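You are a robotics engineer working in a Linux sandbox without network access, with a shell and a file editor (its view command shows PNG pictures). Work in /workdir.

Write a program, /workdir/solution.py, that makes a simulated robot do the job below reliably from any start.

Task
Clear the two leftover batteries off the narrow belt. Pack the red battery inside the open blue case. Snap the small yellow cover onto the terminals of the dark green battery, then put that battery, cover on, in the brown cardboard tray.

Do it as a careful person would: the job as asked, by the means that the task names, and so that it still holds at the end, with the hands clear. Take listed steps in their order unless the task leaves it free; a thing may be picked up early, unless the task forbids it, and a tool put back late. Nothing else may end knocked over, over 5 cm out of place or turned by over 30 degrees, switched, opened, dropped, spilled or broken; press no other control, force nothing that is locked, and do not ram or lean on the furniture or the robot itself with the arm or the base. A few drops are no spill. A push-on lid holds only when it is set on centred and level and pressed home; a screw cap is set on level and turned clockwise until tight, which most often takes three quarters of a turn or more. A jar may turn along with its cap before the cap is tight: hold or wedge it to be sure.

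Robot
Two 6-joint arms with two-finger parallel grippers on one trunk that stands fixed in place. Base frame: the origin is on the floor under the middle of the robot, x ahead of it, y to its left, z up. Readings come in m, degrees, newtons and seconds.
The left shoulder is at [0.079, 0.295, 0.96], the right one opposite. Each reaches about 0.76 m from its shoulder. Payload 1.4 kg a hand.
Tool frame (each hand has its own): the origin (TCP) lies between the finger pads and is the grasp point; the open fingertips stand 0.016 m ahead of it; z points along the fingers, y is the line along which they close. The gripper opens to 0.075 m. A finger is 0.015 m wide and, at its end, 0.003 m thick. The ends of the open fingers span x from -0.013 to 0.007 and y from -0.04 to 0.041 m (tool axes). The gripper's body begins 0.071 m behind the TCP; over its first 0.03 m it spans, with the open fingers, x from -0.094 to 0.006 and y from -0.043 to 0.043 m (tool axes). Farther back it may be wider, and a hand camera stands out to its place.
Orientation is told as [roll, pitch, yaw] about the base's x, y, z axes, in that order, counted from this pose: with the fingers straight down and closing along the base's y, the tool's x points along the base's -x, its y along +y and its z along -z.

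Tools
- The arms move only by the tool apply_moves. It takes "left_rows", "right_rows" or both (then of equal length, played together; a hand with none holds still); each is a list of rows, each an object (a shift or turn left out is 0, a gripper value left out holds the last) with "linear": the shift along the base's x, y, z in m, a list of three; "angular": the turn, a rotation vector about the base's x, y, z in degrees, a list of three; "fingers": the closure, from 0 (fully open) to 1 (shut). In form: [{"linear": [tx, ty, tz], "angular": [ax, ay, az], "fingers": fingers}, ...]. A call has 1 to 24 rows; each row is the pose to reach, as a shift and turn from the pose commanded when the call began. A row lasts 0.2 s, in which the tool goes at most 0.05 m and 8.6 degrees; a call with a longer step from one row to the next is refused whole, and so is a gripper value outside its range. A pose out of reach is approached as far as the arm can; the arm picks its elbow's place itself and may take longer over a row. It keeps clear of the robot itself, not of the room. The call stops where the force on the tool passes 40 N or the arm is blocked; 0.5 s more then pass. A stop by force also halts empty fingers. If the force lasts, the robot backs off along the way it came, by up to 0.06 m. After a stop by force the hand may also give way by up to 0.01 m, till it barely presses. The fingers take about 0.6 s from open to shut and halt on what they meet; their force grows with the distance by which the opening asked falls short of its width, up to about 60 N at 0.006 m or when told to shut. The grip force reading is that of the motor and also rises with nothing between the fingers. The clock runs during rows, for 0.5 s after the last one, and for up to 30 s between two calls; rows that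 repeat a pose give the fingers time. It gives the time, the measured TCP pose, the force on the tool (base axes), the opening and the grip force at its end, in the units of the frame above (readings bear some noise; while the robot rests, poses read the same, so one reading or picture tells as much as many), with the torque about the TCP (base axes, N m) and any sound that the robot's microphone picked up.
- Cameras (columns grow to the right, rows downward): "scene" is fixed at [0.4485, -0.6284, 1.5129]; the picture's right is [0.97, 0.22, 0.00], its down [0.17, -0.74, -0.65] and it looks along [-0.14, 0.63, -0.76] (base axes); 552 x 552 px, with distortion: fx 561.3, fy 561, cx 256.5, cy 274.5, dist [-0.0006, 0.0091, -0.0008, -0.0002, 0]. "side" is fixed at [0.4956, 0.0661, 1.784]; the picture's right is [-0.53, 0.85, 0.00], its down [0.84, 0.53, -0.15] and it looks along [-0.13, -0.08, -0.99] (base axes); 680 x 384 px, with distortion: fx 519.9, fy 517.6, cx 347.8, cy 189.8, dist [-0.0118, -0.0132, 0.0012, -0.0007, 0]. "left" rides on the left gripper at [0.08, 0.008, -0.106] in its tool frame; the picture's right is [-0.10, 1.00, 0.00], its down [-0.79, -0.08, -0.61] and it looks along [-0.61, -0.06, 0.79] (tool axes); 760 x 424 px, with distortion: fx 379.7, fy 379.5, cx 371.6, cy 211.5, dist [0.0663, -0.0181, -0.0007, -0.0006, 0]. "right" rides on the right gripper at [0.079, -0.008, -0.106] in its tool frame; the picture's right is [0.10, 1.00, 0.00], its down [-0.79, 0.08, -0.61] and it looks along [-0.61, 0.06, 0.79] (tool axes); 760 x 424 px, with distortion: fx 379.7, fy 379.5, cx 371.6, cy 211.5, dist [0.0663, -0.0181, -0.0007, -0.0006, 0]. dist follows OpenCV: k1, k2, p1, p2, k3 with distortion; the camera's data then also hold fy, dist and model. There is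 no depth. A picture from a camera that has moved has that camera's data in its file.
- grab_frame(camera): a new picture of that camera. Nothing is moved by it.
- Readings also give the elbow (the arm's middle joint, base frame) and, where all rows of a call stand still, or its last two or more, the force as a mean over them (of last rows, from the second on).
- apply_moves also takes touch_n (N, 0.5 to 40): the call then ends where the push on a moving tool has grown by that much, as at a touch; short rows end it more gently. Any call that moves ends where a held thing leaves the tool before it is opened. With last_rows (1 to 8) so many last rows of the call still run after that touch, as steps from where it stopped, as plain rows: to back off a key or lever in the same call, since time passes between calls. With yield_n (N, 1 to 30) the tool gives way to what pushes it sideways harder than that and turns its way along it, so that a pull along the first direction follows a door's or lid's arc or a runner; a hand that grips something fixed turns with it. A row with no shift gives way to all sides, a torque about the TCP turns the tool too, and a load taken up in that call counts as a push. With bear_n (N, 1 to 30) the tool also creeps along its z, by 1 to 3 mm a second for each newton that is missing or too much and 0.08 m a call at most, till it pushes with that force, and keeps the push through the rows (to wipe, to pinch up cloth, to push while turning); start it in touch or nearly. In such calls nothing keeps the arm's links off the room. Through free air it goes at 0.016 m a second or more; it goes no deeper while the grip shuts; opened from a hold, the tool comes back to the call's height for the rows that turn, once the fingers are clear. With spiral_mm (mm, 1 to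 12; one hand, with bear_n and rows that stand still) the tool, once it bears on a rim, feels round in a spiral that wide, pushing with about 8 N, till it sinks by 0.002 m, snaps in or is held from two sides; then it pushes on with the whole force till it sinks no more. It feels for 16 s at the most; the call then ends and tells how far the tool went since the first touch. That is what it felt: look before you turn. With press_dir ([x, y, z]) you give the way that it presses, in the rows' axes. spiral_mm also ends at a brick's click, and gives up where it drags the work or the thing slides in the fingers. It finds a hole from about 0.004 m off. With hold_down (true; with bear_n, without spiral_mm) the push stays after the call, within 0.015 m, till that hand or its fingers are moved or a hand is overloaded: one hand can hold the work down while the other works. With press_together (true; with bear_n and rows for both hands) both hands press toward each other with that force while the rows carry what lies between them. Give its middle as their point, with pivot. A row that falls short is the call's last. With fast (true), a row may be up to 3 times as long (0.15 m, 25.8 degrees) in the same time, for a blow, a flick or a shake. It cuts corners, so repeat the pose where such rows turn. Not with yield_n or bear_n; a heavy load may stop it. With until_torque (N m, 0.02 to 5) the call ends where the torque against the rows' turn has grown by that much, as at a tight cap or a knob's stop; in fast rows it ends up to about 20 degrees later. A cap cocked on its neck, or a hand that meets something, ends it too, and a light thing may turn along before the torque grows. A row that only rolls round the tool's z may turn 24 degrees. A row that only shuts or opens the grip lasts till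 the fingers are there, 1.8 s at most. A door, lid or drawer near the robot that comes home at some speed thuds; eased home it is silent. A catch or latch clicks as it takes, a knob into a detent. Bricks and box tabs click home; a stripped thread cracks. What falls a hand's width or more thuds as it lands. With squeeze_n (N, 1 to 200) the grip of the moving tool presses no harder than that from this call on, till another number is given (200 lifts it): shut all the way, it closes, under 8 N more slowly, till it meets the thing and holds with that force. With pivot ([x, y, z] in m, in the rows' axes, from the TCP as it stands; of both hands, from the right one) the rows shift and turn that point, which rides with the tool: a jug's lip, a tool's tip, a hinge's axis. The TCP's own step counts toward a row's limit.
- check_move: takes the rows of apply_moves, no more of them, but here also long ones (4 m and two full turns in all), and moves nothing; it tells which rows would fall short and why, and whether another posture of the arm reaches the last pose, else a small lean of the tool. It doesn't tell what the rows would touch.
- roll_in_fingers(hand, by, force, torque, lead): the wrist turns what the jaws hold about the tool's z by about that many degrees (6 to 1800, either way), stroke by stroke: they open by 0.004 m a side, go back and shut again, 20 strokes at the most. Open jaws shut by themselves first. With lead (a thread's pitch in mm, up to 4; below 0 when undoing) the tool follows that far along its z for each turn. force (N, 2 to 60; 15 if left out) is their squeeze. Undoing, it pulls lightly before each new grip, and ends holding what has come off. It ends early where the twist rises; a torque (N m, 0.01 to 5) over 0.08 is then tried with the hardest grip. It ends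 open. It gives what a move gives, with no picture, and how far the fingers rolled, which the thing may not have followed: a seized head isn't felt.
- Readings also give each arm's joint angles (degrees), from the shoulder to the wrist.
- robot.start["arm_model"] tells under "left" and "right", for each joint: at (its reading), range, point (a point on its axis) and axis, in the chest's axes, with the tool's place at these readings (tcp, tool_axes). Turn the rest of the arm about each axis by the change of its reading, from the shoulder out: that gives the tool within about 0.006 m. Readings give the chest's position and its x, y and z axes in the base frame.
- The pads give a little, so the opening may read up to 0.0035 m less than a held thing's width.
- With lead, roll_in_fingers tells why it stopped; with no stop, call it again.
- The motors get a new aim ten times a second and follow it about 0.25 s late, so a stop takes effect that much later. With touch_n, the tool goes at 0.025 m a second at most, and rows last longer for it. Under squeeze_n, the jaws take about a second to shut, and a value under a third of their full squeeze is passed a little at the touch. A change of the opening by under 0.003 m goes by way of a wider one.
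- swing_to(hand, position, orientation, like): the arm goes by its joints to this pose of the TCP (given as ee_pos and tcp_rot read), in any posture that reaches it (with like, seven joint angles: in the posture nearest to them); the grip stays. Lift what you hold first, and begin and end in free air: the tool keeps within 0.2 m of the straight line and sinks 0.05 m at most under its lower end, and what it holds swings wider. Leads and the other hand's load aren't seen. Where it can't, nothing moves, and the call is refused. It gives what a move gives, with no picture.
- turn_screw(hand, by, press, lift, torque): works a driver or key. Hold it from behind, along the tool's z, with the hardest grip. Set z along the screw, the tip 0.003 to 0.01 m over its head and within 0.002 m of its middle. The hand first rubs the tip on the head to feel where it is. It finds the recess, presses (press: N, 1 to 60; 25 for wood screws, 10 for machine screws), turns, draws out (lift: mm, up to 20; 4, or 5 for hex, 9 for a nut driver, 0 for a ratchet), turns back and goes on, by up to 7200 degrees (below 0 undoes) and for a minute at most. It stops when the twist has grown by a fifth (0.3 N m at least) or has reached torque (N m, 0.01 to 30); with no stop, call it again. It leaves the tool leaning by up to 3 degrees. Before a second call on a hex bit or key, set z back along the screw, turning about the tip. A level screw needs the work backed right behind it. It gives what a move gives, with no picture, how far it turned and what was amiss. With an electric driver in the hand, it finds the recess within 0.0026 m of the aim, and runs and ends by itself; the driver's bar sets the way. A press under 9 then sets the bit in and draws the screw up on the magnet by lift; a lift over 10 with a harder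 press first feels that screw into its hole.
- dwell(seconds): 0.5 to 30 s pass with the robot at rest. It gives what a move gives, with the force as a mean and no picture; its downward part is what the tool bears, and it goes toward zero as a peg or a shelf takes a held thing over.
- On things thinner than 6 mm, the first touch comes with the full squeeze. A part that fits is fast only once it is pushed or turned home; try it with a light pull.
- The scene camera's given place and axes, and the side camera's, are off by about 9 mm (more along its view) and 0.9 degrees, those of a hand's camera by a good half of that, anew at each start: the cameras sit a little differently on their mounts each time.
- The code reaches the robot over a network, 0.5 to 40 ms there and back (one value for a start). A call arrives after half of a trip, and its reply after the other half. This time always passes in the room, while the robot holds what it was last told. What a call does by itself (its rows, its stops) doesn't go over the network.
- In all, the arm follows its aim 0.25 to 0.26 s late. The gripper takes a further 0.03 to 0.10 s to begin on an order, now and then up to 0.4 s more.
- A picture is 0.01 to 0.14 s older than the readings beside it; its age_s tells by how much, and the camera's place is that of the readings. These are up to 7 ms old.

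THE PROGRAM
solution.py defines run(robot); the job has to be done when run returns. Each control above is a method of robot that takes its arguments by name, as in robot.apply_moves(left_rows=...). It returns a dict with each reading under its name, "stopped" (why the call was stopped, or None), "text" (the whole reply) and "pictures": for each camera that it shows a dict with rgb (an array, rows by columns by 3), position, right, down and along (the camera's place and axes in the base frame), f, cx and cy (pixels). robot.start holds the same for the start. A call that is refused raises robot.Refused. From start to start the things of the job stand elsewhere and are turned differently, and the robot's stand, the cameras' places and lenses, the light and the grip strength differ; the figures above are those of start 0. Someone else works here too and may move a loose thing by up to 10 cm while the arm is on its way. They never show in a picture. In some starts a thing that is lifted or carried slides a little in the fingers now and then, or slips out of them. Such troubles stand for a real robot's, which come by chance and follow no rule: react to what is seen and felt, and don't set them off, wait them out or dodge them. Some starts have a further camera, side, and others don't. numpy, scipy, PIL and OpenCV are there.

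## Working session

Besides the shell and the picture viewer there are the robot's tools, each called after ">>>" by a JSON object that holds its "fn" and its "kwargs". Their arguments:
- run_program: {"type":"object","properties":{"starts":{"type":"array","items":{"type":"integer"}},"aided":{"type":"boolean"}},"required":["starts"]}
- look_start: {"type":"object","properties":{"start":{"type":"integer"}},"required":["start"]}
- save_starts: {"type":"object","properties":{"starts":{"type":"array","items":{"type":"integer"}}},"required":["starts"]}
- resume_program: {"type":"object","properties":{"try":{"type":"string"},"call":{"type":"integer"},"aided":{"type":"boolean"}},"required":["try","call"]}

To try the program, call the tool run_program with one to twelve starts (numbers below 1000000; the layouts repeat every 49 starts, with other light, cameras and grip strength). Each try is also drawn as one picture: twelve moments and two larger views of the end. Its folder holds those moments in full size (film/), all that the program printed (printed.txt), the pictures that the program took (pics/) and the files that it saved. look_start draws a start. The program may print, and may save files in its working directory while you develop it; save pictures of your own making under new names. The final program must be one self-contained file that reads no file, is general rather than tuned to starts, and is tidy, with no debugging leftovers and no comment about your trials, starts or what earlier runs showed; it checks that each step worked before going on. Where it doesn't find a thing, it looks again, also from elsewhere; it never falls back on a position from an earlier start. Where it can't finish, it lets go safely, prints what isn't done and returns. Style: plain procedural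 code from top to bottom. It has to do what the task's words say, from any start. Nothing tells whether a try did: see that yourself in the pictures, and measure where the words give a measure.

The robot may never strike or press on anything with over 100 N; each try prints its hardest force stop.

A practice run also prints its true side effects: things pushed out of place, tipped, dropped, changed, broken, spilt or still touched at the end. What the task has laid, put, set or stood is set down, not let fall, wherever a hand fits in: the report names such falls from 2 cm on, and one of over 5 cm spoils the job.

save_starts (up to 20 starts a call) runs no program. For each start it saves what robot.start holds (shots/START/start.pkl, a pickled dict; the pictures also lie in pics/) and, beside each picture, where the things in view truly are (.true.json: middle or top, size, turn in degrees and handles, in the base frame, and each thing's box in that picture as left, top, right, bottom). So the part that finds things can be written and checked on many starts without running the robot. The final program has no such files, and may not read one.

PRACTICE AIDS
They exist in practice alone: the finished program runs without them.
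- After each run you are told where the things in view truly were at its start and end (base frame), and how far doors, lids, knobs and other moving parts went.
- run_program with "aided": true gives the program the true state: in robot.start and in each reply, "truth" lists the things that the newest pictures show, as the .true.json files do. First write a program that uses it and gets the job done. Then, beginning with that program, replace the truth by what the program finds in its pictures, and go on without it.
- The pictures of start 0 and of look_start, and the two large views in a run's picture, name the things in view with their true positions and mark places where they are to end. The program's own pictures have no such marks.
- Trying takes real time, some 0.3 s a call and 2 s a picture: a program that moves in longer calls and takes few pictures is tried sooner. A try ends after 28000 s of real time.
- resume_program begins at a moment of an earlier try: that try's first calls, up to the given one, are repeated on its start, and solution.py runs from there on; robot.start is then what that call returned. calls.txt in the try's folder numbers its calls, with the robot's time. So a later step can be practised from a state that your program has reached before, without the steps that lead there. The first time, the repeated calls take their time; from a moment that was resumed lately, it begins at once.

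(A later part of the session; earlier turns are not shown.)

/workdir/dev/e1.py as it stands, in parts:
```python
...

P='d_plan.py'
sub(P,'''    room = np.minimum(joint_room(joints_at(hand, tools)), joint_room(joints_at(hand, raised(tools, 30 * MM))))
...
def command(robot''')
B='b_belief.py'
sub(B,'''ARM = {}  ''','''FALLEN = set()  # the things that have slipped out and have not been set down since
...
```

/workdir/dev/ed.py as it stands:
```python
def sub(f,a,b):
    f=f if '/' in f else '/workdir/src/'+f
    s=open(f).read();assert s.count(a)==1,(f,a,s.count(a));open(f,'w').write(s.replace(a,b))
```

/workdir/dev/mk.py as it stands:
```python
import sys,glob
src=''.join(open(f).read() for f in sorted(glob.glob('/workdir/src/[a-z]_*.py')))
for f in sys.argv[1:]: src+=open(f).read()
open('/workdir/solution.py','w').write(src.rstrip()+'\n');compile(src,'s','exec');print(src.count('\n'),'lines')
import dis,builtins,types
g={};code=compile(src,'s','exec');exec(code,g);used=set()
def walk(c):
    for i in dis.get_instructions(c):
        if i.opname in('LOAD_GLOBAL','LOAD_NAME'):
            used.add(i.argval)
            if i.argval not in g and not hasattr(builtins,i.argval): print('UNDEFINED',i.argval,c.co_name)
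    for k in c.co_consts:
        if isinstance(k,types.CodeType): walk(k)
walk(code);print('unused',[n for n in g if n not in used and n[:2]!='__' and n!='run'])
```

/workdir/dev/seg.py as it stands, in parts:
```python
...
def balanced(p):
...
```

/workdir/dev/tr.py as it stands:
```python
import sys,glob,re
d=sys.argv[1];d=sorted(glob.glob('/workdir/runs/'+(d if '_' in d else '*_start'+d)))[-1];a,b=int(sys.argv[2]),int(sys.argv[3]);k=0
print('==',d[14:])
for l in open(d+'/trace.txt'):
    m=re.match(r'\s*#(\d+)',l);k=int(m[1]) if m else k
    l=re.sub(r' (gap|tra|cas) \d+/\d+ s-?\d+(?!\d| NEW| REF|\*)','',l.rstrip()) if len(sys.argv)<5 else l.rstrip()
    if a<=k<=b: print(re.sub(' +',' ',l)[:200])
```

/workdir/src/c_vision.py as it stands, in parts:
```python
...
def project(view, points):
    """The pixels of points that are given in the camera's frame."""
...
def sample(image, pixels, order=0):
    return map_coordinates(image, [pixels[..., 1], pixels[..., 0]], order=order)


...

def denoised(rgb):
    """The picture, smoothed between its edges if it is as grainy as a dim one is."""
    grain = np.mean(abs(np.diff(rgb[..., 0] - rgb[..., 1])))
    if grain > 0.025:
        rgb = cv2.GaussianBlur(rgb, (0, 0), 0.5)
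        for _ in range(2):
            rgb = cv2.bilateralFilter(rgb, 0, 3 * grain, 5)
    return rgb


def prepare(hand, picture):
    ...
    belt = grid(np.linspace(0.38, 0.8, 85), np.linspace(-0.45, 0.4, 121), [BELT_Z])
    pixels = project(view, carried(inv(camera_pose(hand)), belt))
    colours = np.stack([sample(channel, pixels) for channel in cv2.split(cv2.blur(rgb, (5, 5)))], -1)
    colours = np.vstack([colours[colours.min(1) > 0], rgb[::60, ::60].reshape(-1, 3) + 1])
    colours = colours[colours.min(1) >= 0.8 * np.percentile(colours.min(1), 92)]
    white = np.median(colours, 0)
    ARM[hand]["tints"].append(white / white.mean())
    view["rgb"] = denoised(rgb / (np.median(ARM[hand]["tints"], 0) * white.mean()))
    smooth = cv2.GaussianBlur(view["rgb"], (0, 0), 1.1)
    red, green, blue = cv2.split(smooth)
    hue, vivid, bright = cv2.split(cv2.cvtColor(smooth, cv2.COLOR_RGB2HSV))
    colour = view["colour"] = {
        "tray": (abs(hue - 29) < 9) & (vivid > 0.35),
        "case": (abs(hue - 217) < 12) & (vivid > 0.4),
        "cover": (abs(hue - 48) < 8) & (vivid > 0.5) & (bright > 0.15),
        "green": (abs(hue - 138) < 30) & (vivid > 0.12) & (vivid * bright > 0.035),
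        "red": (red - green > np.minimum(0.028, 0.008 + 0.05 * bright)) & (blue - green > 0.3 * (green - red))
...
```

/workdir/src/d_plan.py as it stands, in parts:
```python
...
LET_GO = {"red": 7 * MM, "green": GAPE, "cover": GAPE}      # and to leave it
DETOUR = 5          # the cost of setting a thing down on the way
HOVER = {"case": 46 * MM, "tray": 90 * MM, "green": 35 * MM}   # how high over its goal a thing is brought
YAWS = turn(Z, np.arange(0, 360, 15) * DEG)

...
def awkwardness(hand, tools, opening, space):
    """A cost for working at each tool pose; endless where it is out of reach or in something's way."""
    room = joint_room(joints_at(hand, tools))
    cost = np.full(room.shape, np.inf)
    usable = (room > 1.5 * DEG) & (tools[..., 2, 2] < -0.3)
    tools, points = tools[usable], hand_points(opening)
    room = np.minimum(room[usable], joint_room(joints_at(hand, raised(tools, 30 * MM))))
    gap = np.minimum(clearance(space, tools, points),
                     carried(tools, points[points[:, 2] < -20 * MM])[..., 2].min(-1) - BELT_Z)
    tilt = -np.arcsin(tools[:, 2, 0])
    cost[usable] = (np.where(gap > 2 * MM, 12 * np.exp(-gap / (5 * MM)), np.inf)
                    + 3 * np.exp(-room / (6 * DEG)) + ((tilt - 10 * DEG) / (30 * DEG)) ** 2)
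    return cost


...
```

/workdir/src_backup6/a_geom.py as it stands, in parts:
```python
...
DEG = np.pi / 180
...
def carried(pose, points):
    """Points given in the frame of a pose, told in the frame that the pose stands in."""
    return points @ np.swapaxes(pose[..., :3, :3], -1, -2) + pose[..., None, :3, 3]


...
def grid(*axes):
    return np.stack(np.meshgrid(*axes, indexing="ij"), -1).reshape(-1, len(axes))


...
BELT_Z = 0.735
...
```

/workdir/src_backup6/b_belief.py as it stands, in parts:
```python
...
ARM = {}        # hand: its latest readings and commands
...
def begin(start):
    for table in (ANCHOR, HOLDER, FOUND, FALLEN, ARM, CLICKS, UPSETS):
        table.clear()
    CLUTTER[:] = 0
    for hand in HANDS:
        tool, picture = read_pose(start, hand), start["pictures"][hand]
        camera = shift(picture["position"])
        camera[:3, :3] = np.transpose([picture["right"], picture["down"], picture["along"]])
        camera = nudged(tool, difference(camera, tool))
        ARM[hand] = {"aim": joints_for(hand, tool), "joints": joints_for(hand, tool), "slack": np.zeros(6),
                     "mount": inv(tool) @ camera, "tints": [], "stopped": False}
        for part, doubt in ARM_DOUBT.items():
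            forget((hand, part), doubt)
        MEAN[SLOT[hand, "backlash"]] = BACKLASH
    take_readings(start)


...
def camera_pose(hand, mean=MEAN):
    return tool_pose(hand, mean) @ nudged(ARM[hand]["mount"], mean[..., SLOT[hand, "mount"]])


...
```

```bash
cd /workdir/dev; python3 - <<'E'
from ed import sub
s=open('../src/c_vision.py').read()
a=s.index('def denoised');b=s.index('    smooth = cv2.GaussianBlur(view["rgb"]')
s=s[:a]+'''def balanced(view):
    """A picture's colours as shares of the belt's white; a dim and grainy one is smoothed between its edges."""
    arm, rgb = ARM[view["hand"]], view["rgb"].astype(np.float32)
    belt = grid(np.linspace(0.38, 0.8, 85), np.linspace(-0.45, 0.4, 121), [BELT_Z])
    pixels = project(view, carried(inv(camera_pose(view["hand"])), belt))
    colours = np.stack([sample(channel, pixels) for channel in cv2.split(cv2.blur(rgb, (5, 5)))], -1)
    colours = np.vstack([colours[colours.min(1) > 0], rgb[::60, ::60].reshape(-1, 3) + 1])
    white = np.median(colours[colours.min(1) >= 0.8 * np.percentile(colours.min(1), 92)], 0)
    arm["tints"].append(white / white.mean())
    rgb /= np.median(arm["tints"], 0) * white.mean()
    grain = np.mean(abs(np.diff(rgb[..., 0] - rgb[..., 1])))
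    arm["dim"] = grain > 0.025
    if arm["dim"]:
        rgb = cv2.GaussianBlur(rgb, (0, 0), 0.5)
        for _ in range(2):
            rgb = cv2.bilateralFilter(rgb, 0, 3 * grain, 5)
    return rgb


def prepare(hand, picture):
    """A picture with the pixels in each thing's colour marked."""
    view = {"fy": picture["f"], "dist": np.zeros(5), **picture, "hand": hand}
    view["rgb"] = balanced(view)
'''+s[b:]
open('../src/c_vision.py','w').write(s)
sub('d_plan.py','''(30 * DEG)) ** 2)
    return cost
''','''(30 * DEG)) ** 2)
    return cost + POOR_SIGHT * ARM[hand]["dim"]
''')
sub('d_plan.py','''on the way
HOVER''','''on the way
POOR_SIGHT = 1.5    # and of working with a hand whose camera is dim
HOVER''')
sub('b_belief.py','"tints": [], ','"tints": [], "dim": False, ')
E
awk 'length>120{print FILENAME": "FNR}' ../src/*.py; python3 mk.py hook.py foot.py
```

```text
1531 lines
unused ['_N']
```

>>> {"fn": "run_program", "kwargs": {"starts": [130,131,132,133,134,135,136,137,147,148,162,199]}}

```text
start 130: the program ran to its end; ended at 200 s after 156 calls; force stops 0; side effects: none; picture: runs/032_start130/film.png
truly, at the start (base frame, m): block battery middle [0.459, 0.051, 0.744], turned -149.0 degrees; blue battery case top [0.496, 0.358, 0.738], turned -165.0 degrees; used battery middle [0.422, 0.146, 0.759], turned 100.0 degrees; shipping tray top [0.447, -0.222, 0.74], turned 99.0 degrees; terminal cover middle [0.42, -0.05, 0.741], turned -90.0 degrees; shipping tray middle [0.447, -0.222, 0.771], turned 99.0 degrees; tape measure middle [0.566, 0.15, 0.768], turned -90.0 degrees; battery case middle [0.496, 0.358, 0.748], turned -165.0 degrees
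truly, at the end (base frame, m): block battery middle [0.496, 0.356, 0.748], turned -77.0 degrees; blue battery case top [0.497, 0.358, 0.738], turned -165.0 degrees; used battery middle [0.445, -0.222, 0.764], turned 95.0 degrees; shipping tray top [0.447, -0.222, 0.74], turned 99.0 degrees; terminal cover middle [0.445, -0.222, 0.791], turned 95.0 degrees; shipping tray middle [0.447, -0.222, 0.771], turned 99.0 degrees; battery case middle [0.497, 0.358, 0.748], turned -165.0 degrees; tape measure middle [0.566, 0.15, 0.768], turned -90.0 degrees
truly, parts that move: infeed start button slides from 0 (shut) to 3 (open) mm: -0 at the start, -0 to -0 on the way, -0 at the end; infeed mode selector turns from -35 (shut) to 35 (open) degrees: -35 at the start, -35 to -35 on the way, -35 at the end; infeed emergency stop slides from 0 (shut) to 6 (open) mm: 0 at the start, 0 to 0 on the way, 0 at the end; infeed main switch turns from 0 (shut) to 90 (open) degrees: 90 at the start, 90 to 90 on the way, 90 at the end
#10 survey:0 #46 red:2 #76 cap:2 #125 cap:1 #155 green:0 | calls 156 pics 35 cpu 29

start 131: the program ran to its end; ended at 154 s after 123 calls; force stops 0; side effects: none; picture: runs/032_start131/film.png
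truly, at the start (base frame, m): block battery middle [0.478, 0.031, 0.744], turned 129.0 degrees; blue battery case top [0.494, 0.276, 0.738], turned -4.0 degrees; used battery middle [0.522, -0.059, 0.759], turned -87.0 degrees; shipping tray top [0.525, -0.399, 0.739], turned 86.0 degrees; terminal cover middle [0.47, -0.15, 0.741], turned -90.0 degrees; battery case middle [0.494, 0.276, 0.748], turned -4.0 degrees; shipping tray middle [0.525, -0.399, 0.77], turned 86.0 degrees
truly, at the end (base frame, m): block battery middle [0.495, 0.276, 0.748], turned 91.0 degrees; blue battery case top [0.494, 0.276, 0.738], turned -4.0 degrees; used battery middle [0.525, -0.399, 0.763], turned -110.0 degrees; shipping tray top [0.525, -0.399, 0.739], turned 86.0 degrees; terminal cover middle [0.525, -0.399, 0.791], turned 70.0 degrees; shipping tray middle [0.525, -0.399, 0.77], turned 86.0 degrees; battery case middle [0.494, 0.276, 0.748], turned -4.0 degrees
truly, parts that move: infeed mode selector turns from -35 (shut) to 35 (open) degrees: -35 at the start, -35 to -35 on the way, -35 at the end; infeed start button slides from 0 (shut) to 3 (open) mm: -0 at the start, -0 to -0 on the way, -0 at the end; infeed emergency stop slides from 0 (shut) to 6 (open) mm: 0 at the start, 0 to 0 on the way, 0 at the end
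#10 survey:0 #42 red:2 #91 cap:1 #122 green:0 | calls 123 pics 25 cpu 14

start 132: the program ran to its end; ended at 151 s after 120 calls; force stops 0; side effects: none; picture: runs/032_start132/film.png
truly, at the start (base frame, m): block battery middle [0.431, 0.112, 0.744], turned 4.0 degrees; blue battery case top [0.488, 0.378, 0.739], turned -157.0 degrees; used battery middle [0.513, -0.035, 0.759], turned -173.0 degrees; shipping tray top [0.498, -0.341, 0.74], turned -178.0 degrees; terminal cover middle [0.47, -0.05, 0.741], turned -90.0 degrees; shipping tray middle [0.498, -0.341, 0.771], turned -178.0 degrees; battery case middle [0.488, 0.378, 0.749], turned -157.0 degrees
truly, at the end (base frame, m): block battery middle [0.486, 0.379, 0.748], turned -70.0 degrees; blue battery case top [0.488, 0.378, 0.738], turned -157.0 degrees; used battery middle [0.499, -0.342, 0.764], turned 101.0 degrees; shipping tray top [0.498, -0.341, 0.74], turned -178.0 degrees; terminal cover middle [0.499, -0.342, 0.791], turned 101.0 degrees; shipping tray middle [0.498, -0.341, 0.771], turned -178.0 degrees; battery case middle [0.488, 0.378, 0.748], turned -157.0 degrees
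truly, parts that move: infeed mode selector turns from -35 (shut) to 35 (open) degrees: -35 at the start, -35 to -35 on the way, -35 at the end; infeed start button slides from 0 (shut) to 3 (open) mm: -0 at the start, -0 to -0 on the way, -0 at the end; infeed emergency stop slides from 0 (shut) to 6 (open) mm: 0 at the start, 0 to 0 on the way, 0 at the end; infeed main switch turns from 0 (shut) to 90 (open) degrees: 90 at the start, 90 to 90 on the way, 90 at the end
#10 survey:0 #43 red:2 #91 cap:1 #119 green:0 | calls 120 pics 26 cpu 17

start 133: the program ran to its end; ended at 198 s after 161 calls; force stops 0; side effects: none; picture: runs/032_start133/film.png
truly, at the start (base frame, m): block battery middle [0.594, 0.113, 0.744], turned -120.0 degrees; blue battery case top [0.546, 0.237, 0.738], turned 67.0 degrees; used battery middle [0.527, 0.024, 0.759], turned -43.0 degrees; shipping tray top [0.544, -0.272, 0.74], turned -89.0 degrees; terminal cover middle [0.52, -0.1, 0.741], turned -90.0 degrees; battery case middle [0.546, 0.237, 0.748], turned 67.0 degrees; shipping tray middle [0.544, -0.272, 0.771], turned -89.0 degrees
truly, at the end (base frame, m): block battery middle [0.55, 0.259, 0.748], turned -108.0 degrees; blue battery case top [0.545, 0.238, 0.738], turned 67.0 degrees; used battery middle [0.537, -0.273, 0.764], turned 5.0 degrees; shipping tray top [0.544, -0.272, 0.74], turned -89.0 degrees; terminal cover middle [0.537, -0.273, 0.791], turned -173.0 degrees; shipping tray middle [0.544, -0.272, 0.771], turned -89.0 degrees; battery case middle [0.545, 0.238, 0.748], turned 67.0 degrees
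truly, parts that move: infeed mode selector turns from -35 (shut) to 35 (open) degrees: -35 at the start, -35 to -35 on the way, -35 at the end; infeed start button slides from 0 (shut) to 3 (open) mm: -0 at the start, -0 to -0 on the way, -0 at the end; infeed emergency stop slides from 0 (shut) to 6 (open) mm: 0 at the start, 0 to 0 on the way, 0 at the end; infeed main switch turns from 0 (shut) to 90 (open) degrees: 90 at the start, 90 to 90 on the way, 90 at the end
#10 survey:0 #45 red:2 #75 cap:2 #128 cap:1 #160 green:0 | calls 161 pics 33 cpu 22

start 134: the program ran to its end; ended at 237 s after 190 calls; force stops 0; side effects: none; picture: runs/032_start134/film.png
truly, at the start (base frame, m): block battery middle [0.489, 0.166, 0.744], turned -77.0 degrees; blue battery case top [0.531, 0.269, 0.738], turned 114.0 degrees; used battery middle [0.606, -0.014, 0.759], turned 168.0 degrees; shipping tray top [0.55, -0.242, 0.74], turned 93.0 degrees; terminal cover middle [0.52, -0.1, 0.741], turned -90.0 degrees; shipping tray middle [0.55, -0.242, 0.771], turned 93.0 degrees; battery case middle [0.531, 0.269, 0.748], turned 114.0 degrees
truly, at the end (base frame, m): block battery middle [0.532, 0.267, 0.748], turned 30.0 degrees; blue battery case top [0.531, 0.269, 0.738], turned 114.0 degrees; used battery middle [0.551, -0.242, 0.764], turned -173.0 degrees; shipping tray top [0.55, -0.242, 0.74], turned 93.0 degrees; terminal cover middle [0.551, -0.242, 0.791], turned 7.0 degrees; shipping tray middle [0.55, -0.242, 0.771], turned 93.0 degrees; battery case middle [0.531, 0.269, 0.748], turned 114.0 degrees
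truly, parts that move: infeed mode selector turns from -35 (shut) to 35 (open) degrees: -35 at the start, -35 to -35 on the way, -35 at the end; infeed start button slides from 0 (shut) to 3 (open) mm: -0 at the start, -0 to -0 on the way, -0 at the end; infeed emergency stop slides from 0 (shut) to 6 (open) mm: 0 at the start, 0 to 0 on the way, 0 at the end; infeed main switch turns from 0 (shut) to 90 (open) degrees: 90 at the start, 90 to 90 on the way, 90 at the end
#98 Setback: the fingers have missed the cover
#10 survey:0 #42 red:2 #76 cap:2 #158 cap:1 #189 green:0 | calls 190 pics 37 cpu 24

start 135: the program ran to its end; ended at 203 s after 163 calls; force stops 0; side effects: none; picture: runs/032_start135/film.png
truly, at the start (base frame, m): block battery middle [0.559, 0.142, 0.744], turned 72.0 degrees; blue battery case top [0.584, 0.243, 0.738], turned 150.0 degrees; used battery middle [0.561, -0.011, 0.759], turned 129.0 degrees; shipping tray top [0.563, -0.234, 0.74], turned 3.0 degrees; terminal cover middle [0.52, -0.1, 0.741], turned -90.0 degrees; shipping tray middle [0.563, -0.234, 0.771], turned 3.0 degrees
truly, at the end (base frame, m): block battery middle [0.571, 0.252, 0.748], turned 58.0 degrees; blue battery case top [0.584, 0.243, 0.738], turned 150.0 degrees; used battery middle [0.533, -0.236, 0.764], turned 95.0 degrees; shipping tray top [0.563, -0.234, 0.74], turned 3.0 degrees; terminal cover middle [0.534, -0.236, 0.791], turned 95.0 degrees; shipping tray middle [0.563, -0.234, 0.771], turned 3.0 degrees; battery case middle [0.584, 0.243, 0.748], turned 150.0 degrees
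truly, parts that move: infeed mode selector turns from -35 (shut) to 35 (open) degrees: -35 at the start, -35 to -35 on the way, -35 at the end; infeed start button slides from 0 (shut) to 3 (open) mm: -0 at the start, -0 to -0 on the way, -0 at the end; infeed emergency stop slides from 0 (shut) to 6 (open) mm: 0 at the start, 0 to 0 on the way, 0 at the end; infeed main switch turns from 0 (shut) to 90 (open) degrees: 90 at the start, 90 to 90 on the way, 90 at the end
#10 survey:0 #43 red:2 #78 cap:2 #134 cap:1 #162 green:0 | calls 163 pics 34 cpu 22

start 136: the program ran to its end; ended at 199 s after 162 calls; force stops 0; side effects: none; picture: runs/032_start136/film.png
truly, at the start (base frame, m): block battery middle [0.435, 0.055, 0.744], turned 68.0 degrees; blue battery case top [0.492, 0.283, 0.738], turned -19.0 degrees; used battery middle [0.432, 0.111, 0.759], turned -35.0 degrees; shipping tray top [0.454, -0.298, 0.74], turned -162.0 degrees; terminal cover middle [0.42, -0.1, 0.741], turned -90.0 degrees; shipping tray middle [0.454, -0.298, 0.771], turned -162.0 degrees; battery case middle [0.492, 0.283, 0.748], turned -19.0 degrees; tape measure middle [0.65, 0.21, 0.768], turned -90.0 degrees
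truly, at the end (base frame, m): block battery middle [0.489, 0.281, 0.748], turned -105.0 degrees; blue battery case top [0.492, 0.283, 0.738], turned -19.0 degrees; used battery middle [0.451, -0.298, 0.764], turned 16.0 degrees; shipping tray top [0.454, -0.298, 0.74], turned -162.0 degrees; terminal cover middle [0.452, -0.298, 0.791], turned 17.0 degrees; shipping tray middle [0.454, -0.298, 0.771], turned -162.0 degrees; battery case middle [0.492, 0.283, 0.748], turned -19.0 degrees; tape measure middle [0.65, 0.21, 0.768], turned -90.0 degrees
truly, parts that move: infeed mode selector turns from -35 (shut) to 35 (open) degrees: -35 at the start, -35 to -35 on the way, -35 at the end; infeed start button slides from 0 (shut) to 3 (open) mm: -0 at the start, -0 to -0 on the way, -0 at the end; infeed emergency stop slides from 0 (shut) to 6 (open) mm: 0 at the start, 0 to 0 on the way, 0 at the end; infeed main switch turns from 0 (shut) to 90 (open) degrees: 90 at the start, 90 to 90 on the way, 90 at the end
#10 survey:0 #44 red:2 #98 cap:1 #127 green:1 #161 green:0 | calls 162 pics 33 cpu 21

start 137: the program ran to its end; ended at 194 s after 155 calls; force stops 0; side effects: none; picture: runs/032_start137/film.png
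truly, at the start (base frame, m): block battery middle [0.439, 0.158, 0.744], turned -100.0 degrees; blue battery case top [0.556, 0.328, 0.738], turned -98.0 degrees; used battery middle [0.549, 0.027, 0.759], turned -53.0 degrees; shipping tray top [0.51, -0.272, 0.74], turned -164.0 degrees; terminal cover middle [0.47, -0.1, 0.741], turned -90.0 degrees; shipping tray middle [0.51, -0.272, 0.771], turned -164.0 degrees; battery case middle [0.556, 0.328, 0.748], turned -98.0 degrees
truly, at the end (base frame, m): block battery middle [0.558, 0.328, 0.748], turned -12.0 degrees; blue battery case top [0.556, 0.328, 0.738], turned -98.0 degrees; used battery middle [0.512, -0.271, 0.764], turned 9.0 degrees; shipping tray top [0.51, -0.272, 0.74], turned -164.0 degrees; terminal cover middle [0.512, -0.271, 0.791], turned 10.0 degrees; shipping tray middle [0.51, -0.272, 0.771], turned -164.0 degrees; battery case middle [0.556, 0.328, 0.748], turned -98.0 degrees
truly, parts that move: infeed mode selector turns from -35 (shut) to 35 (open) degrees: -35 at the start, -35 to -35 on the way, -35 at the end; infeed start button slides from 0 (shut) to 3 (open) mm: -0 at the start, -0 to -0 on the way, -0 at the end
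#10 survey:0 #42 red:2 #92 cap:1 #121 green:1 #154 green:0 | calls 155 pics 33 cpu 19

start 147: the program ran to its end; ended at 184 s after 147 calls; force stops 0; side effects: none; picture: runs/032_start147/film.png
truly, at the start (base frame, m): block battery middle [0.483, 0.078, 0.744], turned 78.0 degrees; blue battery case top [0.448, 0.31, 0.738], turned 75.0 degrees; used battery middle [0.432, 0.109, 0.759], turned 100.0 degrees; shipping tray top [0.47, -0.254, 0.739], turned -89.0 degrees; terminal cover middle [0.42, -0.05, 0.741], turned -90.0 degrees; shipping tray middle [0.47, -0.254, 0.77], turned -89.0 degrees; battery case middle [0.448, 0.31, 0.748], turned 75.0 degrees; tape measure middle [0.65, -0.04, 0.768], turned -90.0 degrees
truly, at the end (base frame, m): block battery middle [0.447, 0.311, 0.748], turned 170.0 degrees; blue battery case top [0.448, 0.31, 0.738], turned 75.0 degrees; used battery middle [0.475, -0.254, 0.763], turned -3.0 degrees; shipping tray top [0.47, -0.254, 0.739], turned -89.0 degrees; terminal cover middle [0.475, -0.254, 0.791], turned 178.0 degrees; battery case middle [0.448, 0.31, 0.748], turned 75.0 degrees; shipping tray middle [0.47, -0.254, 0.77], turned -89.0 degrees
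truly, parts that move: infeed start button slides from 0 (shut) to 3 (open) mm: -0 at the start, -0 to -0 on the way, -0 at the end; infeed mode selector turns from -35 (shut) to 35 (open) degrees: -35 at the start, -35 to -35 on the way, -35 at the end; infeed emergency stop slides from 0 (shut) to 6 (open) mm: 0 at the start, 0 to 0 on the way, 0 at the end; infeed main switch turns from 0 (shut) to 90 (open) degrees: 90 at the start, 90 to 90 on the way, 90 at the end
#27 Setback: stopped in row 16 (left hand): the held thing left the tool; the commanded pose is now the measured one
#10 survey:0 #64 red:2 #113 cap:1 #146 green:0 | calls 147 pics 31 cpu 19

start 148: the program ran to its end; ended at 154 s after 124 calls; force stops 0; side effects: none; picture: runs/032_start148/film.png
truly, at the start (base frame, m): block battery middle [0.459, 0.109, 0.744], turned -84.0 degrees; blue battery case top [0.479, 0.252, 0.738], turned -80.0 degrees; used battery middle [0.463, 0.026, 0.759], turned -53.0 degrees; shipping tray top [0.512, -0.223, 0.74], turned 0.0 degrees; terminal cover middle [0.47, -0.1, 0.741], turned -90.0 degrees; shipping tray middle [0.512, -0.223, 0.771], turned 0.0 degrees; battery case middle [0.479, 0.252, 0.748], turned -80.0 degrees
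truly, at the end (base frame, m): block battery middle [0.479, 0.25, 0.748], turned 10.0 degrees; blue battery case top [0.479, 0.252, 0.738], turned -80.0 degrees; used battery middle [0.478, -0.224, 0.764], turned -6.0 degrees; shipping tray top [0.512, -0.223, 0.74], turned 0.0 degrees; terminal cover middle [0.478, -0.224, 0.791], turned 173.0 degrees; battery case middle [0.479, 0.252, 0.748], turned -80.0 degrees; shipping tray middle [0.512, -0.223, 0.771], turned 0.0 degrees
truly, parts that move: infeed mode selector turns from -35 (shut) to 35 (open) degrees: -35 at the start, -35 to -35 on the way, -35 at the end; infeed start button slides from 0 (shut) to 3 (open) mm: -0 at the start, -0 to -0 on the way, -0 at the end; infeed emergency stop slides from 0 (shut) to 6 (open) mm: 0 at the start, 0 to 0 on the way, 0 at the end; infeed main switch turns from 0 (shut) to 90 (open) degrees: 90 at the start, 90 to 90 on the way, 90 at the end
#10 survey:0 #40 red:2 #94 cap:1 #123 green:0 | calls 124 pics 25 cpu 14

start 162: the program ran to its end; ended at 163 s after 126 calls; force stops 0; side effects: none; picture: runs/032_start162/film.png
truly, at the start (base frame, m): block battery middle [0.513, 0.087, 0.744], turned -153.0 degrees; blue battery case top [0.563, 0.351, 0.738], turned -56.0 degrees; used battery middle [0.479, 0.16, 0.76], turned 81.0 degrees; shipping tray top [0.566, -0.311, 0.74], turned 169.0 degrees; terminal cover middle [0.52, -0.05, 0.741], turned -90.0 degrees; battery case middle [0.563, 0.351, 0.748], turned -56.0 degrees
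truly, at the end (base frame, m): block battery middle [0.568, 0.34, 0.748], turned -145.0 degrees; blue battery case top [0.563, 0.351, 0.738], turned -56.0 degrees; used battery middle [0.563, -0.311, 0.764], turned -10.0 degrees; shipping tray top [0.566, -0.311, 0.74], turned 169.0 degrees; terminal cover middle [0.564, -0.311, 0.791], turned 173.0 degrees; battery case middle [0.563, 0.351, 0.748], turned -56.0 degrees; shipping tray middle [0.566, -0.311, 0.771], turned 169.0 degrees
truly, parts that move: infeed start button slides from 0 (shut) to 3 (open) mm: -0 at the start, -0 to -0 on the way, -0 at the end; infeed mode selector turns from -35 (shut) to 35 (open) degrees: -35 at the start, -35 to -35 on the way, -35 at the end; infeed emergency stop slides from 0 (shut) to 6 (open) mm: 0 at the start, 0 to 0 on the way, 0 at the end; infeed main switch turns from 0 (shut) to 90 (open) degrees: 90 at the start, 90 to 90 on the way, 90 at the end
#10 survey:0 #41 red:2 #88 cap:1 #125 green:0 | calls 126 pics 27 cpu 17

start 199: the program ran to its end; ended at 201 s after 167 calls; force stops 0; side effects: none; picture: runs/032_start199/film.png
truly, at the start (base frame, m): block battery middle [0.54, 0.063, 0.744], turned -82.0 degrees; blue battery case top [0.589, 0.183, 0.738], turned 66.0 degrees; used battery middle [0.61, 0.006, 0.759], turned -132.0 degrees; shipping tray top [0.546, -0.372, 0.74], turned 5.0 degrees; terminal cover middle [0.52, -0.1, 0.741], turned -90.0 degrees; shipping tray middle [0.546, -0.372, 0.771], turned 5.0 degrees
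truly, at the end (base frame, m): block battery middle [0.59, 0.181, 0.748], turned -19.0 degrees; blue battery case top [0.589, 0.183, 0.738], turned 66.0 degrees; used battery middle [0.519, -0.374, 0.764], turned -169.0 degrees; shipping tray top [0.546, -0.372, 0.74], turned 5.0 degrees; terminal cover middle [0.519, -0.374, 0.791], turned -170.0 degrees; shipping tray middle [0.546, -0.372, 0.771], turned 5.0 degrees; battery case middle [0.589, 0.183, 0.748], turned 66.0 degrees
truly, parts that move: infeed mode selector turns from -35 (shut) to 35 (open) degrees: -35 at the start, -35 to -35 on the way, -35 at the end; infeed start button slides from 0 (shut) to 3 (open) mm: -0 at the start, -0 to -0 on the way, -0 at the end; infeed emergency stop slides from 0 (shut) to 6 (open) mm: 0 at the start, 0 to 0 on the way, 0 at the end; infeed main switch turns from 0 (shut) to 90 (open) degrees: 90 at the start, 90 to 90 on the way, 90 at the end
#10 survey:0 #47 red:2 #82 cap:2 #136 cap:1 #166 green:0 | calls 167 pics 34 cpu 23
```

```bash
cd /workdir/dev; python3 tr.py 032_start134 76 135 | cut -c1-190; echo; python3 tr.py 032_start147 10 50 | cut -c1-190; cat v.py
```

```text
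== 032_start134
 #76 r [-0.5 -0.2 -0.7] gre 94/100 s2 cov 90/100 s5
#76 cap -> left 2
#76 best_grip -> cover 6.6 right w3 (0.523 -0.108 0.756 h89 t-6)
 #78 r [-1.7 0. 1.9] gre 87/56 s7 cov 92/100 s3
#78 best_grip -> cover 6.0 right w3 (0.522 -0.108 0.756 h89 t-6)
#81 lower_to -> [-1.8 -0.8 -2.2] tilt 0.7 lag -0.6 Fz -0.6
 #82 r [ 0.3 -0.1 0.4] gre 49/34 s0 cov 86/55 s1
#87 lower_to -> [ 1.2 0.1 -0. ] tilt 0.1 lag 0.5 Fz 0.7
 #88 r [-0.1 -0.1 -0.3] cov colour
#93 lower_to -> [-0.5 0.1 0.9] tilt 0.6 lag 0.3 Fz 1.8
#96 touch_down -> [-0.2 0.3 7.7] tilt 0.5 lag 1.6 Fz 4.6
Setback: the fingers have missed the cover
 #104 r [ 1.2 -0.6 0.2] gre 68/95 s2 cov 82/100 s0 NEW red 77/46 s1
#104 best_grip -> cover 6.0 right w3 (0.517 -0.109 0.756 h91 t-5)
 #106 r [-0.2 -0.1 1. ] gre 81/100 s1 cov 92/100 s6
#106 best_grip -> cover 5.1 right w3 (0.517 -0.109 0.756 h90 t-5)
#110 lower_to -> [-0.9 0.2 -0.7] tilt 0.2 lag 0.6 Fz 1.0
 #111 r [ 0. -0.4 -0.4] gre 77/44 s1 cov 61/57 s0
#113 lower_to -> [-1.2 -0. -0.2] tilt 0.4 lag 0.4 Fz 0.7
 #114 r [0.2 0.1 0.2] gre 81/39 s0 cov 89/28 s0
#118 lower_to -> [-0. 0.7 -3.1] tilt 0.6 lag -0.6 Fz 1.4
#124 touch_down -> [-0.1 0.3 2.3] tilt 0.8 lag 1.1 Fz 2.9
#126 grasp -> opening 2.1
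 #128 r [-0.6 0.4 -0.5] gre 41/23 s0 cov 69/28 s0
#128 best_goal -> (0.503 -0.032 0.803 h151 t-5)
 #130 r [-0.2 -0.1 0.2] gre 85/79 s2 cov 83/28 s1
#130 best_goal -> (0.503 -0.032 0.803 h151 t-5)
#133 lower_to -> [-0.8 0.2 1.4] tilt 0.4 lag 0.4 Fz -0.2
 #134 r [ 0.3 -0.2 0.3] gre 89/59 s0 cov 87/28 s0

== 032_start147
 #10 l [0.1 2.9 2. ] gre 59/100 s3 NEW red 57/100 s0 NEW
#10 survey -> upsets 0
#10 best_grip -> red 7.3 left w26 (0.484 0.078 0.756 h-10 t10)
#10 best_grip -> red 11.5 left w26 (0.483 0.078 0.756 h-10 t15)
#10 best_grip -> red 7.3 left w26 (0.484 0.078 0.756 h-10 t10)
 #12 l [ 0.5 4.7 -2.1] gre 95/34 s4 red 71/100 s1
#12 best_grip -> red 6.5 left w26 (0.484 0.080 0.756 h-10 t10)
#16 lower_to -> [-0.2 1.2 -3.4] tilt 0.2 lag 0.7 Fz -0.4
 #17 l [ 1.5 0.4 -1.7] gre 75/60 s3 red 70/94 s0
#21 lower_to -> [ 0.6 -0.9 0.9] tilt 0.6 lag 0.9 Fz -0.1
 #22 l [0.2 0.8 0.1] gre 69/64 s2 red 71/92 s0
#24 grasp -> opening 25.2
 #26 l [-0.1 0.2 -0.4] gre 84/53 s1 red 87/56 s1
#26 best_goal -> (0.457 0.327 0.760 h79 t11)
 #27 ['stopped in row 16 (left hand): the held thing left the tool; the commanded pose is now the measured one']
Setback: stopped in row 16 (left hand): the held thing left the tool; the commanded pose is now the measured one
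 #35 l [ 1.9 -0.5 1.1] gre 75/100 s2 red 89/90 s0 NEW
#35 best_grip -> red 5.4 left w45 (0.488 0.217 0.756 h-38 t20)
#35 best_grip -> red 5.4 left w45 (0.488 0.217 0.756 h-38 t20)
 #37 l [-4.9 -0.8 -0.1] gre 90/100 s6 cov 73/100 s0 red 91/100 s0
#37 best_grip -> red 4.9 left w45 (0.486 0.216 0.756 h-39 t20)
#40 lower_to -> [-1.8 0. -0.9] tilt 0.3 lag 0.6 Fz 1.4
 #41 l [-0.4 -0.2 0.1] gre 84/100 s3 cov 67/100 s0 red 93/100 s0
#43 lower_to -> [-0.9 0. 1.2] tilt 0.3 lag 0.6 Fz 0.6
 #44 l [0.2 0. 0.3] gre 89/100 s0 cov colour red 97/91 s0
#46 grasp -> opening 47.7
 #48 l [ 0. 0.1 -0.2] gre 89/100 s1 cov 64/100 s0 red 92/86 s2
#48 best_goal -> (0.448 0.314 0.760 h-9 t20)
 #50 l [-0.3 -0.2 0.3] red 89/86 s0
#50 best_goal -> (0.448 0.314 0.760 h-10 t21)
# v.py RUN n1 n2 ... : overlays; c12/g12/r12 zooms
from lib import *
import os
if os.path.exists('/workdir/dev/m.png'): os.remove('/workdir/dev/m.png')
S=module();want=sys.argv[2:];ims={};N=dict(c='cover',g='green',r='red')
for k,c,p,rep,state in pictures(sys.argv[1]):
    ws=[w for w in want if w.lstrip('cgrt')==str(k)]
    if not ws or c not in S.HANDS: continue
    setstate(S,state);p=p();v=S.examine(c,p);print(k,c,line(v))
    for w in ws:
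        if w[0]=='t': ims[w]=overlay(S,v,p['rgb'],3)[240:690,900:1350]
        else: ims[w]=zoom(S,v,p['rgb'],N[w[0]],out=370) if w[0] in N else overlay(S,v,p['rgb'])
want=[w for w in want if ims.get(w) is not None]
mont([ims[w] for w in want],min(len(want),1520//ims[want[0]].shape[1]),'/workdir/dev/m.png',None,want)
```

```bash
cd /workdir/dev; OMP_NUM_THREADS=1 timeout 200 python3 v.py 032_start134 c78 c82 c88 c104 c106 c111 c114 c128
```

```text
78 right tra 76/26 s0 gap 100/23 s0 gre 87/56 s7 cov 92/100 s3
82 right tra 76/24 s0 gre 49/34 s0 cov 86/55 s1
88 right tra 67/23 s0 cov colour
104 right tra 76/51 s2 cas 95/64 s1 gap 100/30 s0 gre 68/95 s2 cov 82/100 s0 NEW red 77/46 s1
106 right tra 81/26 s0 gre 81/100 s1 cov 92/100 s6
111 right tra 72/23 s0 gre 77/44 s1 cov 61/57 s0
114 right tra 69/22 s0 gre 81/39 s0 cov 89/28 s0
128 right tra 75/24 s0 gap 100/20 s2 gre 41/23 s0 cov 69/28 s0
```

View /workdir/dev/m.png

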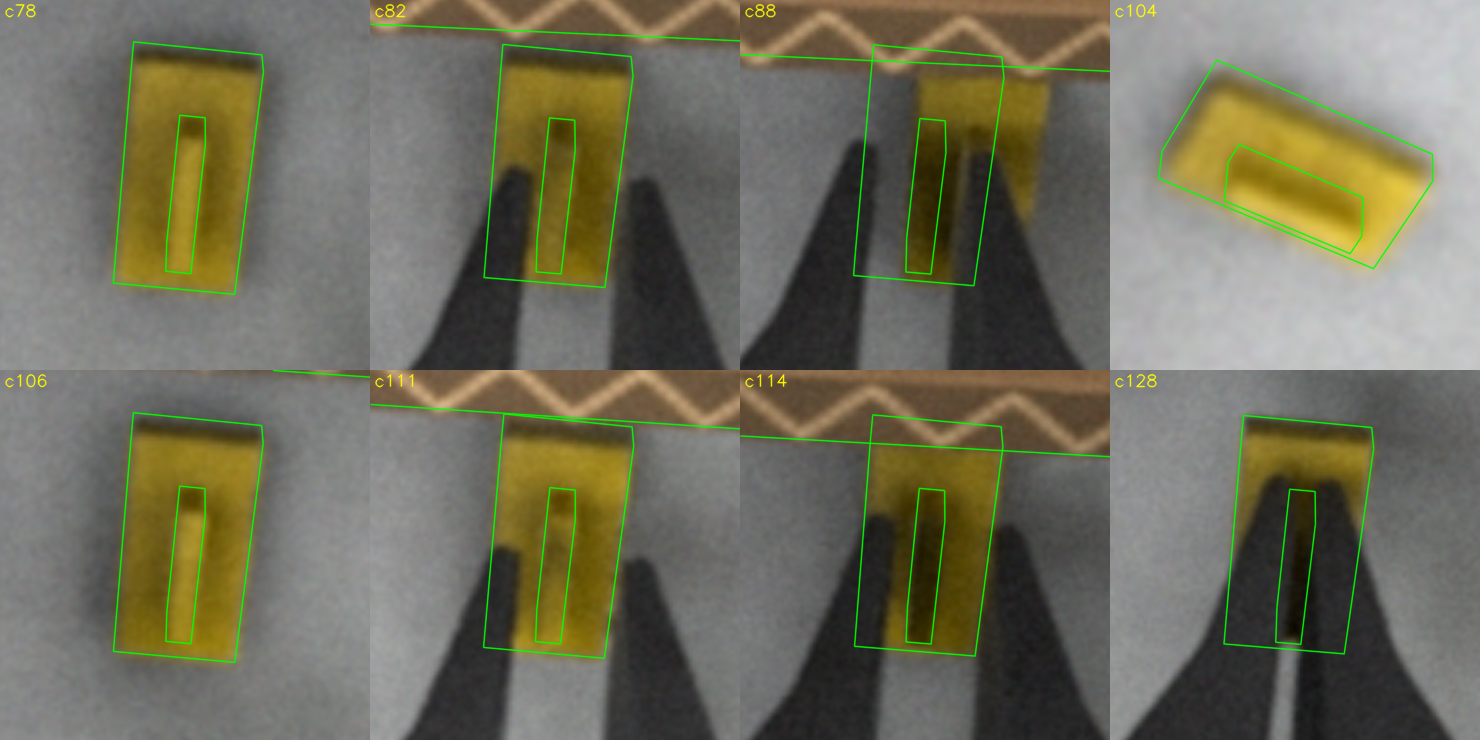

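```bash
cd /workdir/dev; python3 mk.py; cd ..; grep -n -i -E "truth|debug|start [0-9]|trial|open\(|pickle|TODO" solution.py; awk 'length>120' solution.py; python3 -m pyflakes solution.py 2>&1 | head; cp solution.py solution_final1.py
```

```text
1458 lines
unused []
641:            trials = []
648:                trials.append((cover.max(), shift(cells[cover.argmax()]) @ pose))
649:            scores = np.array([score for score, _ in trials])
651:            ranked += [trials[peak] for peak in peaks[np.argsort(-scores[peaks])[:2]]]
652:    return [pose for score, pose in sorted(ranked, key=lambda trial: -trial[0])[:6] if score > 30]
python3.13: No module named pyflakes
```

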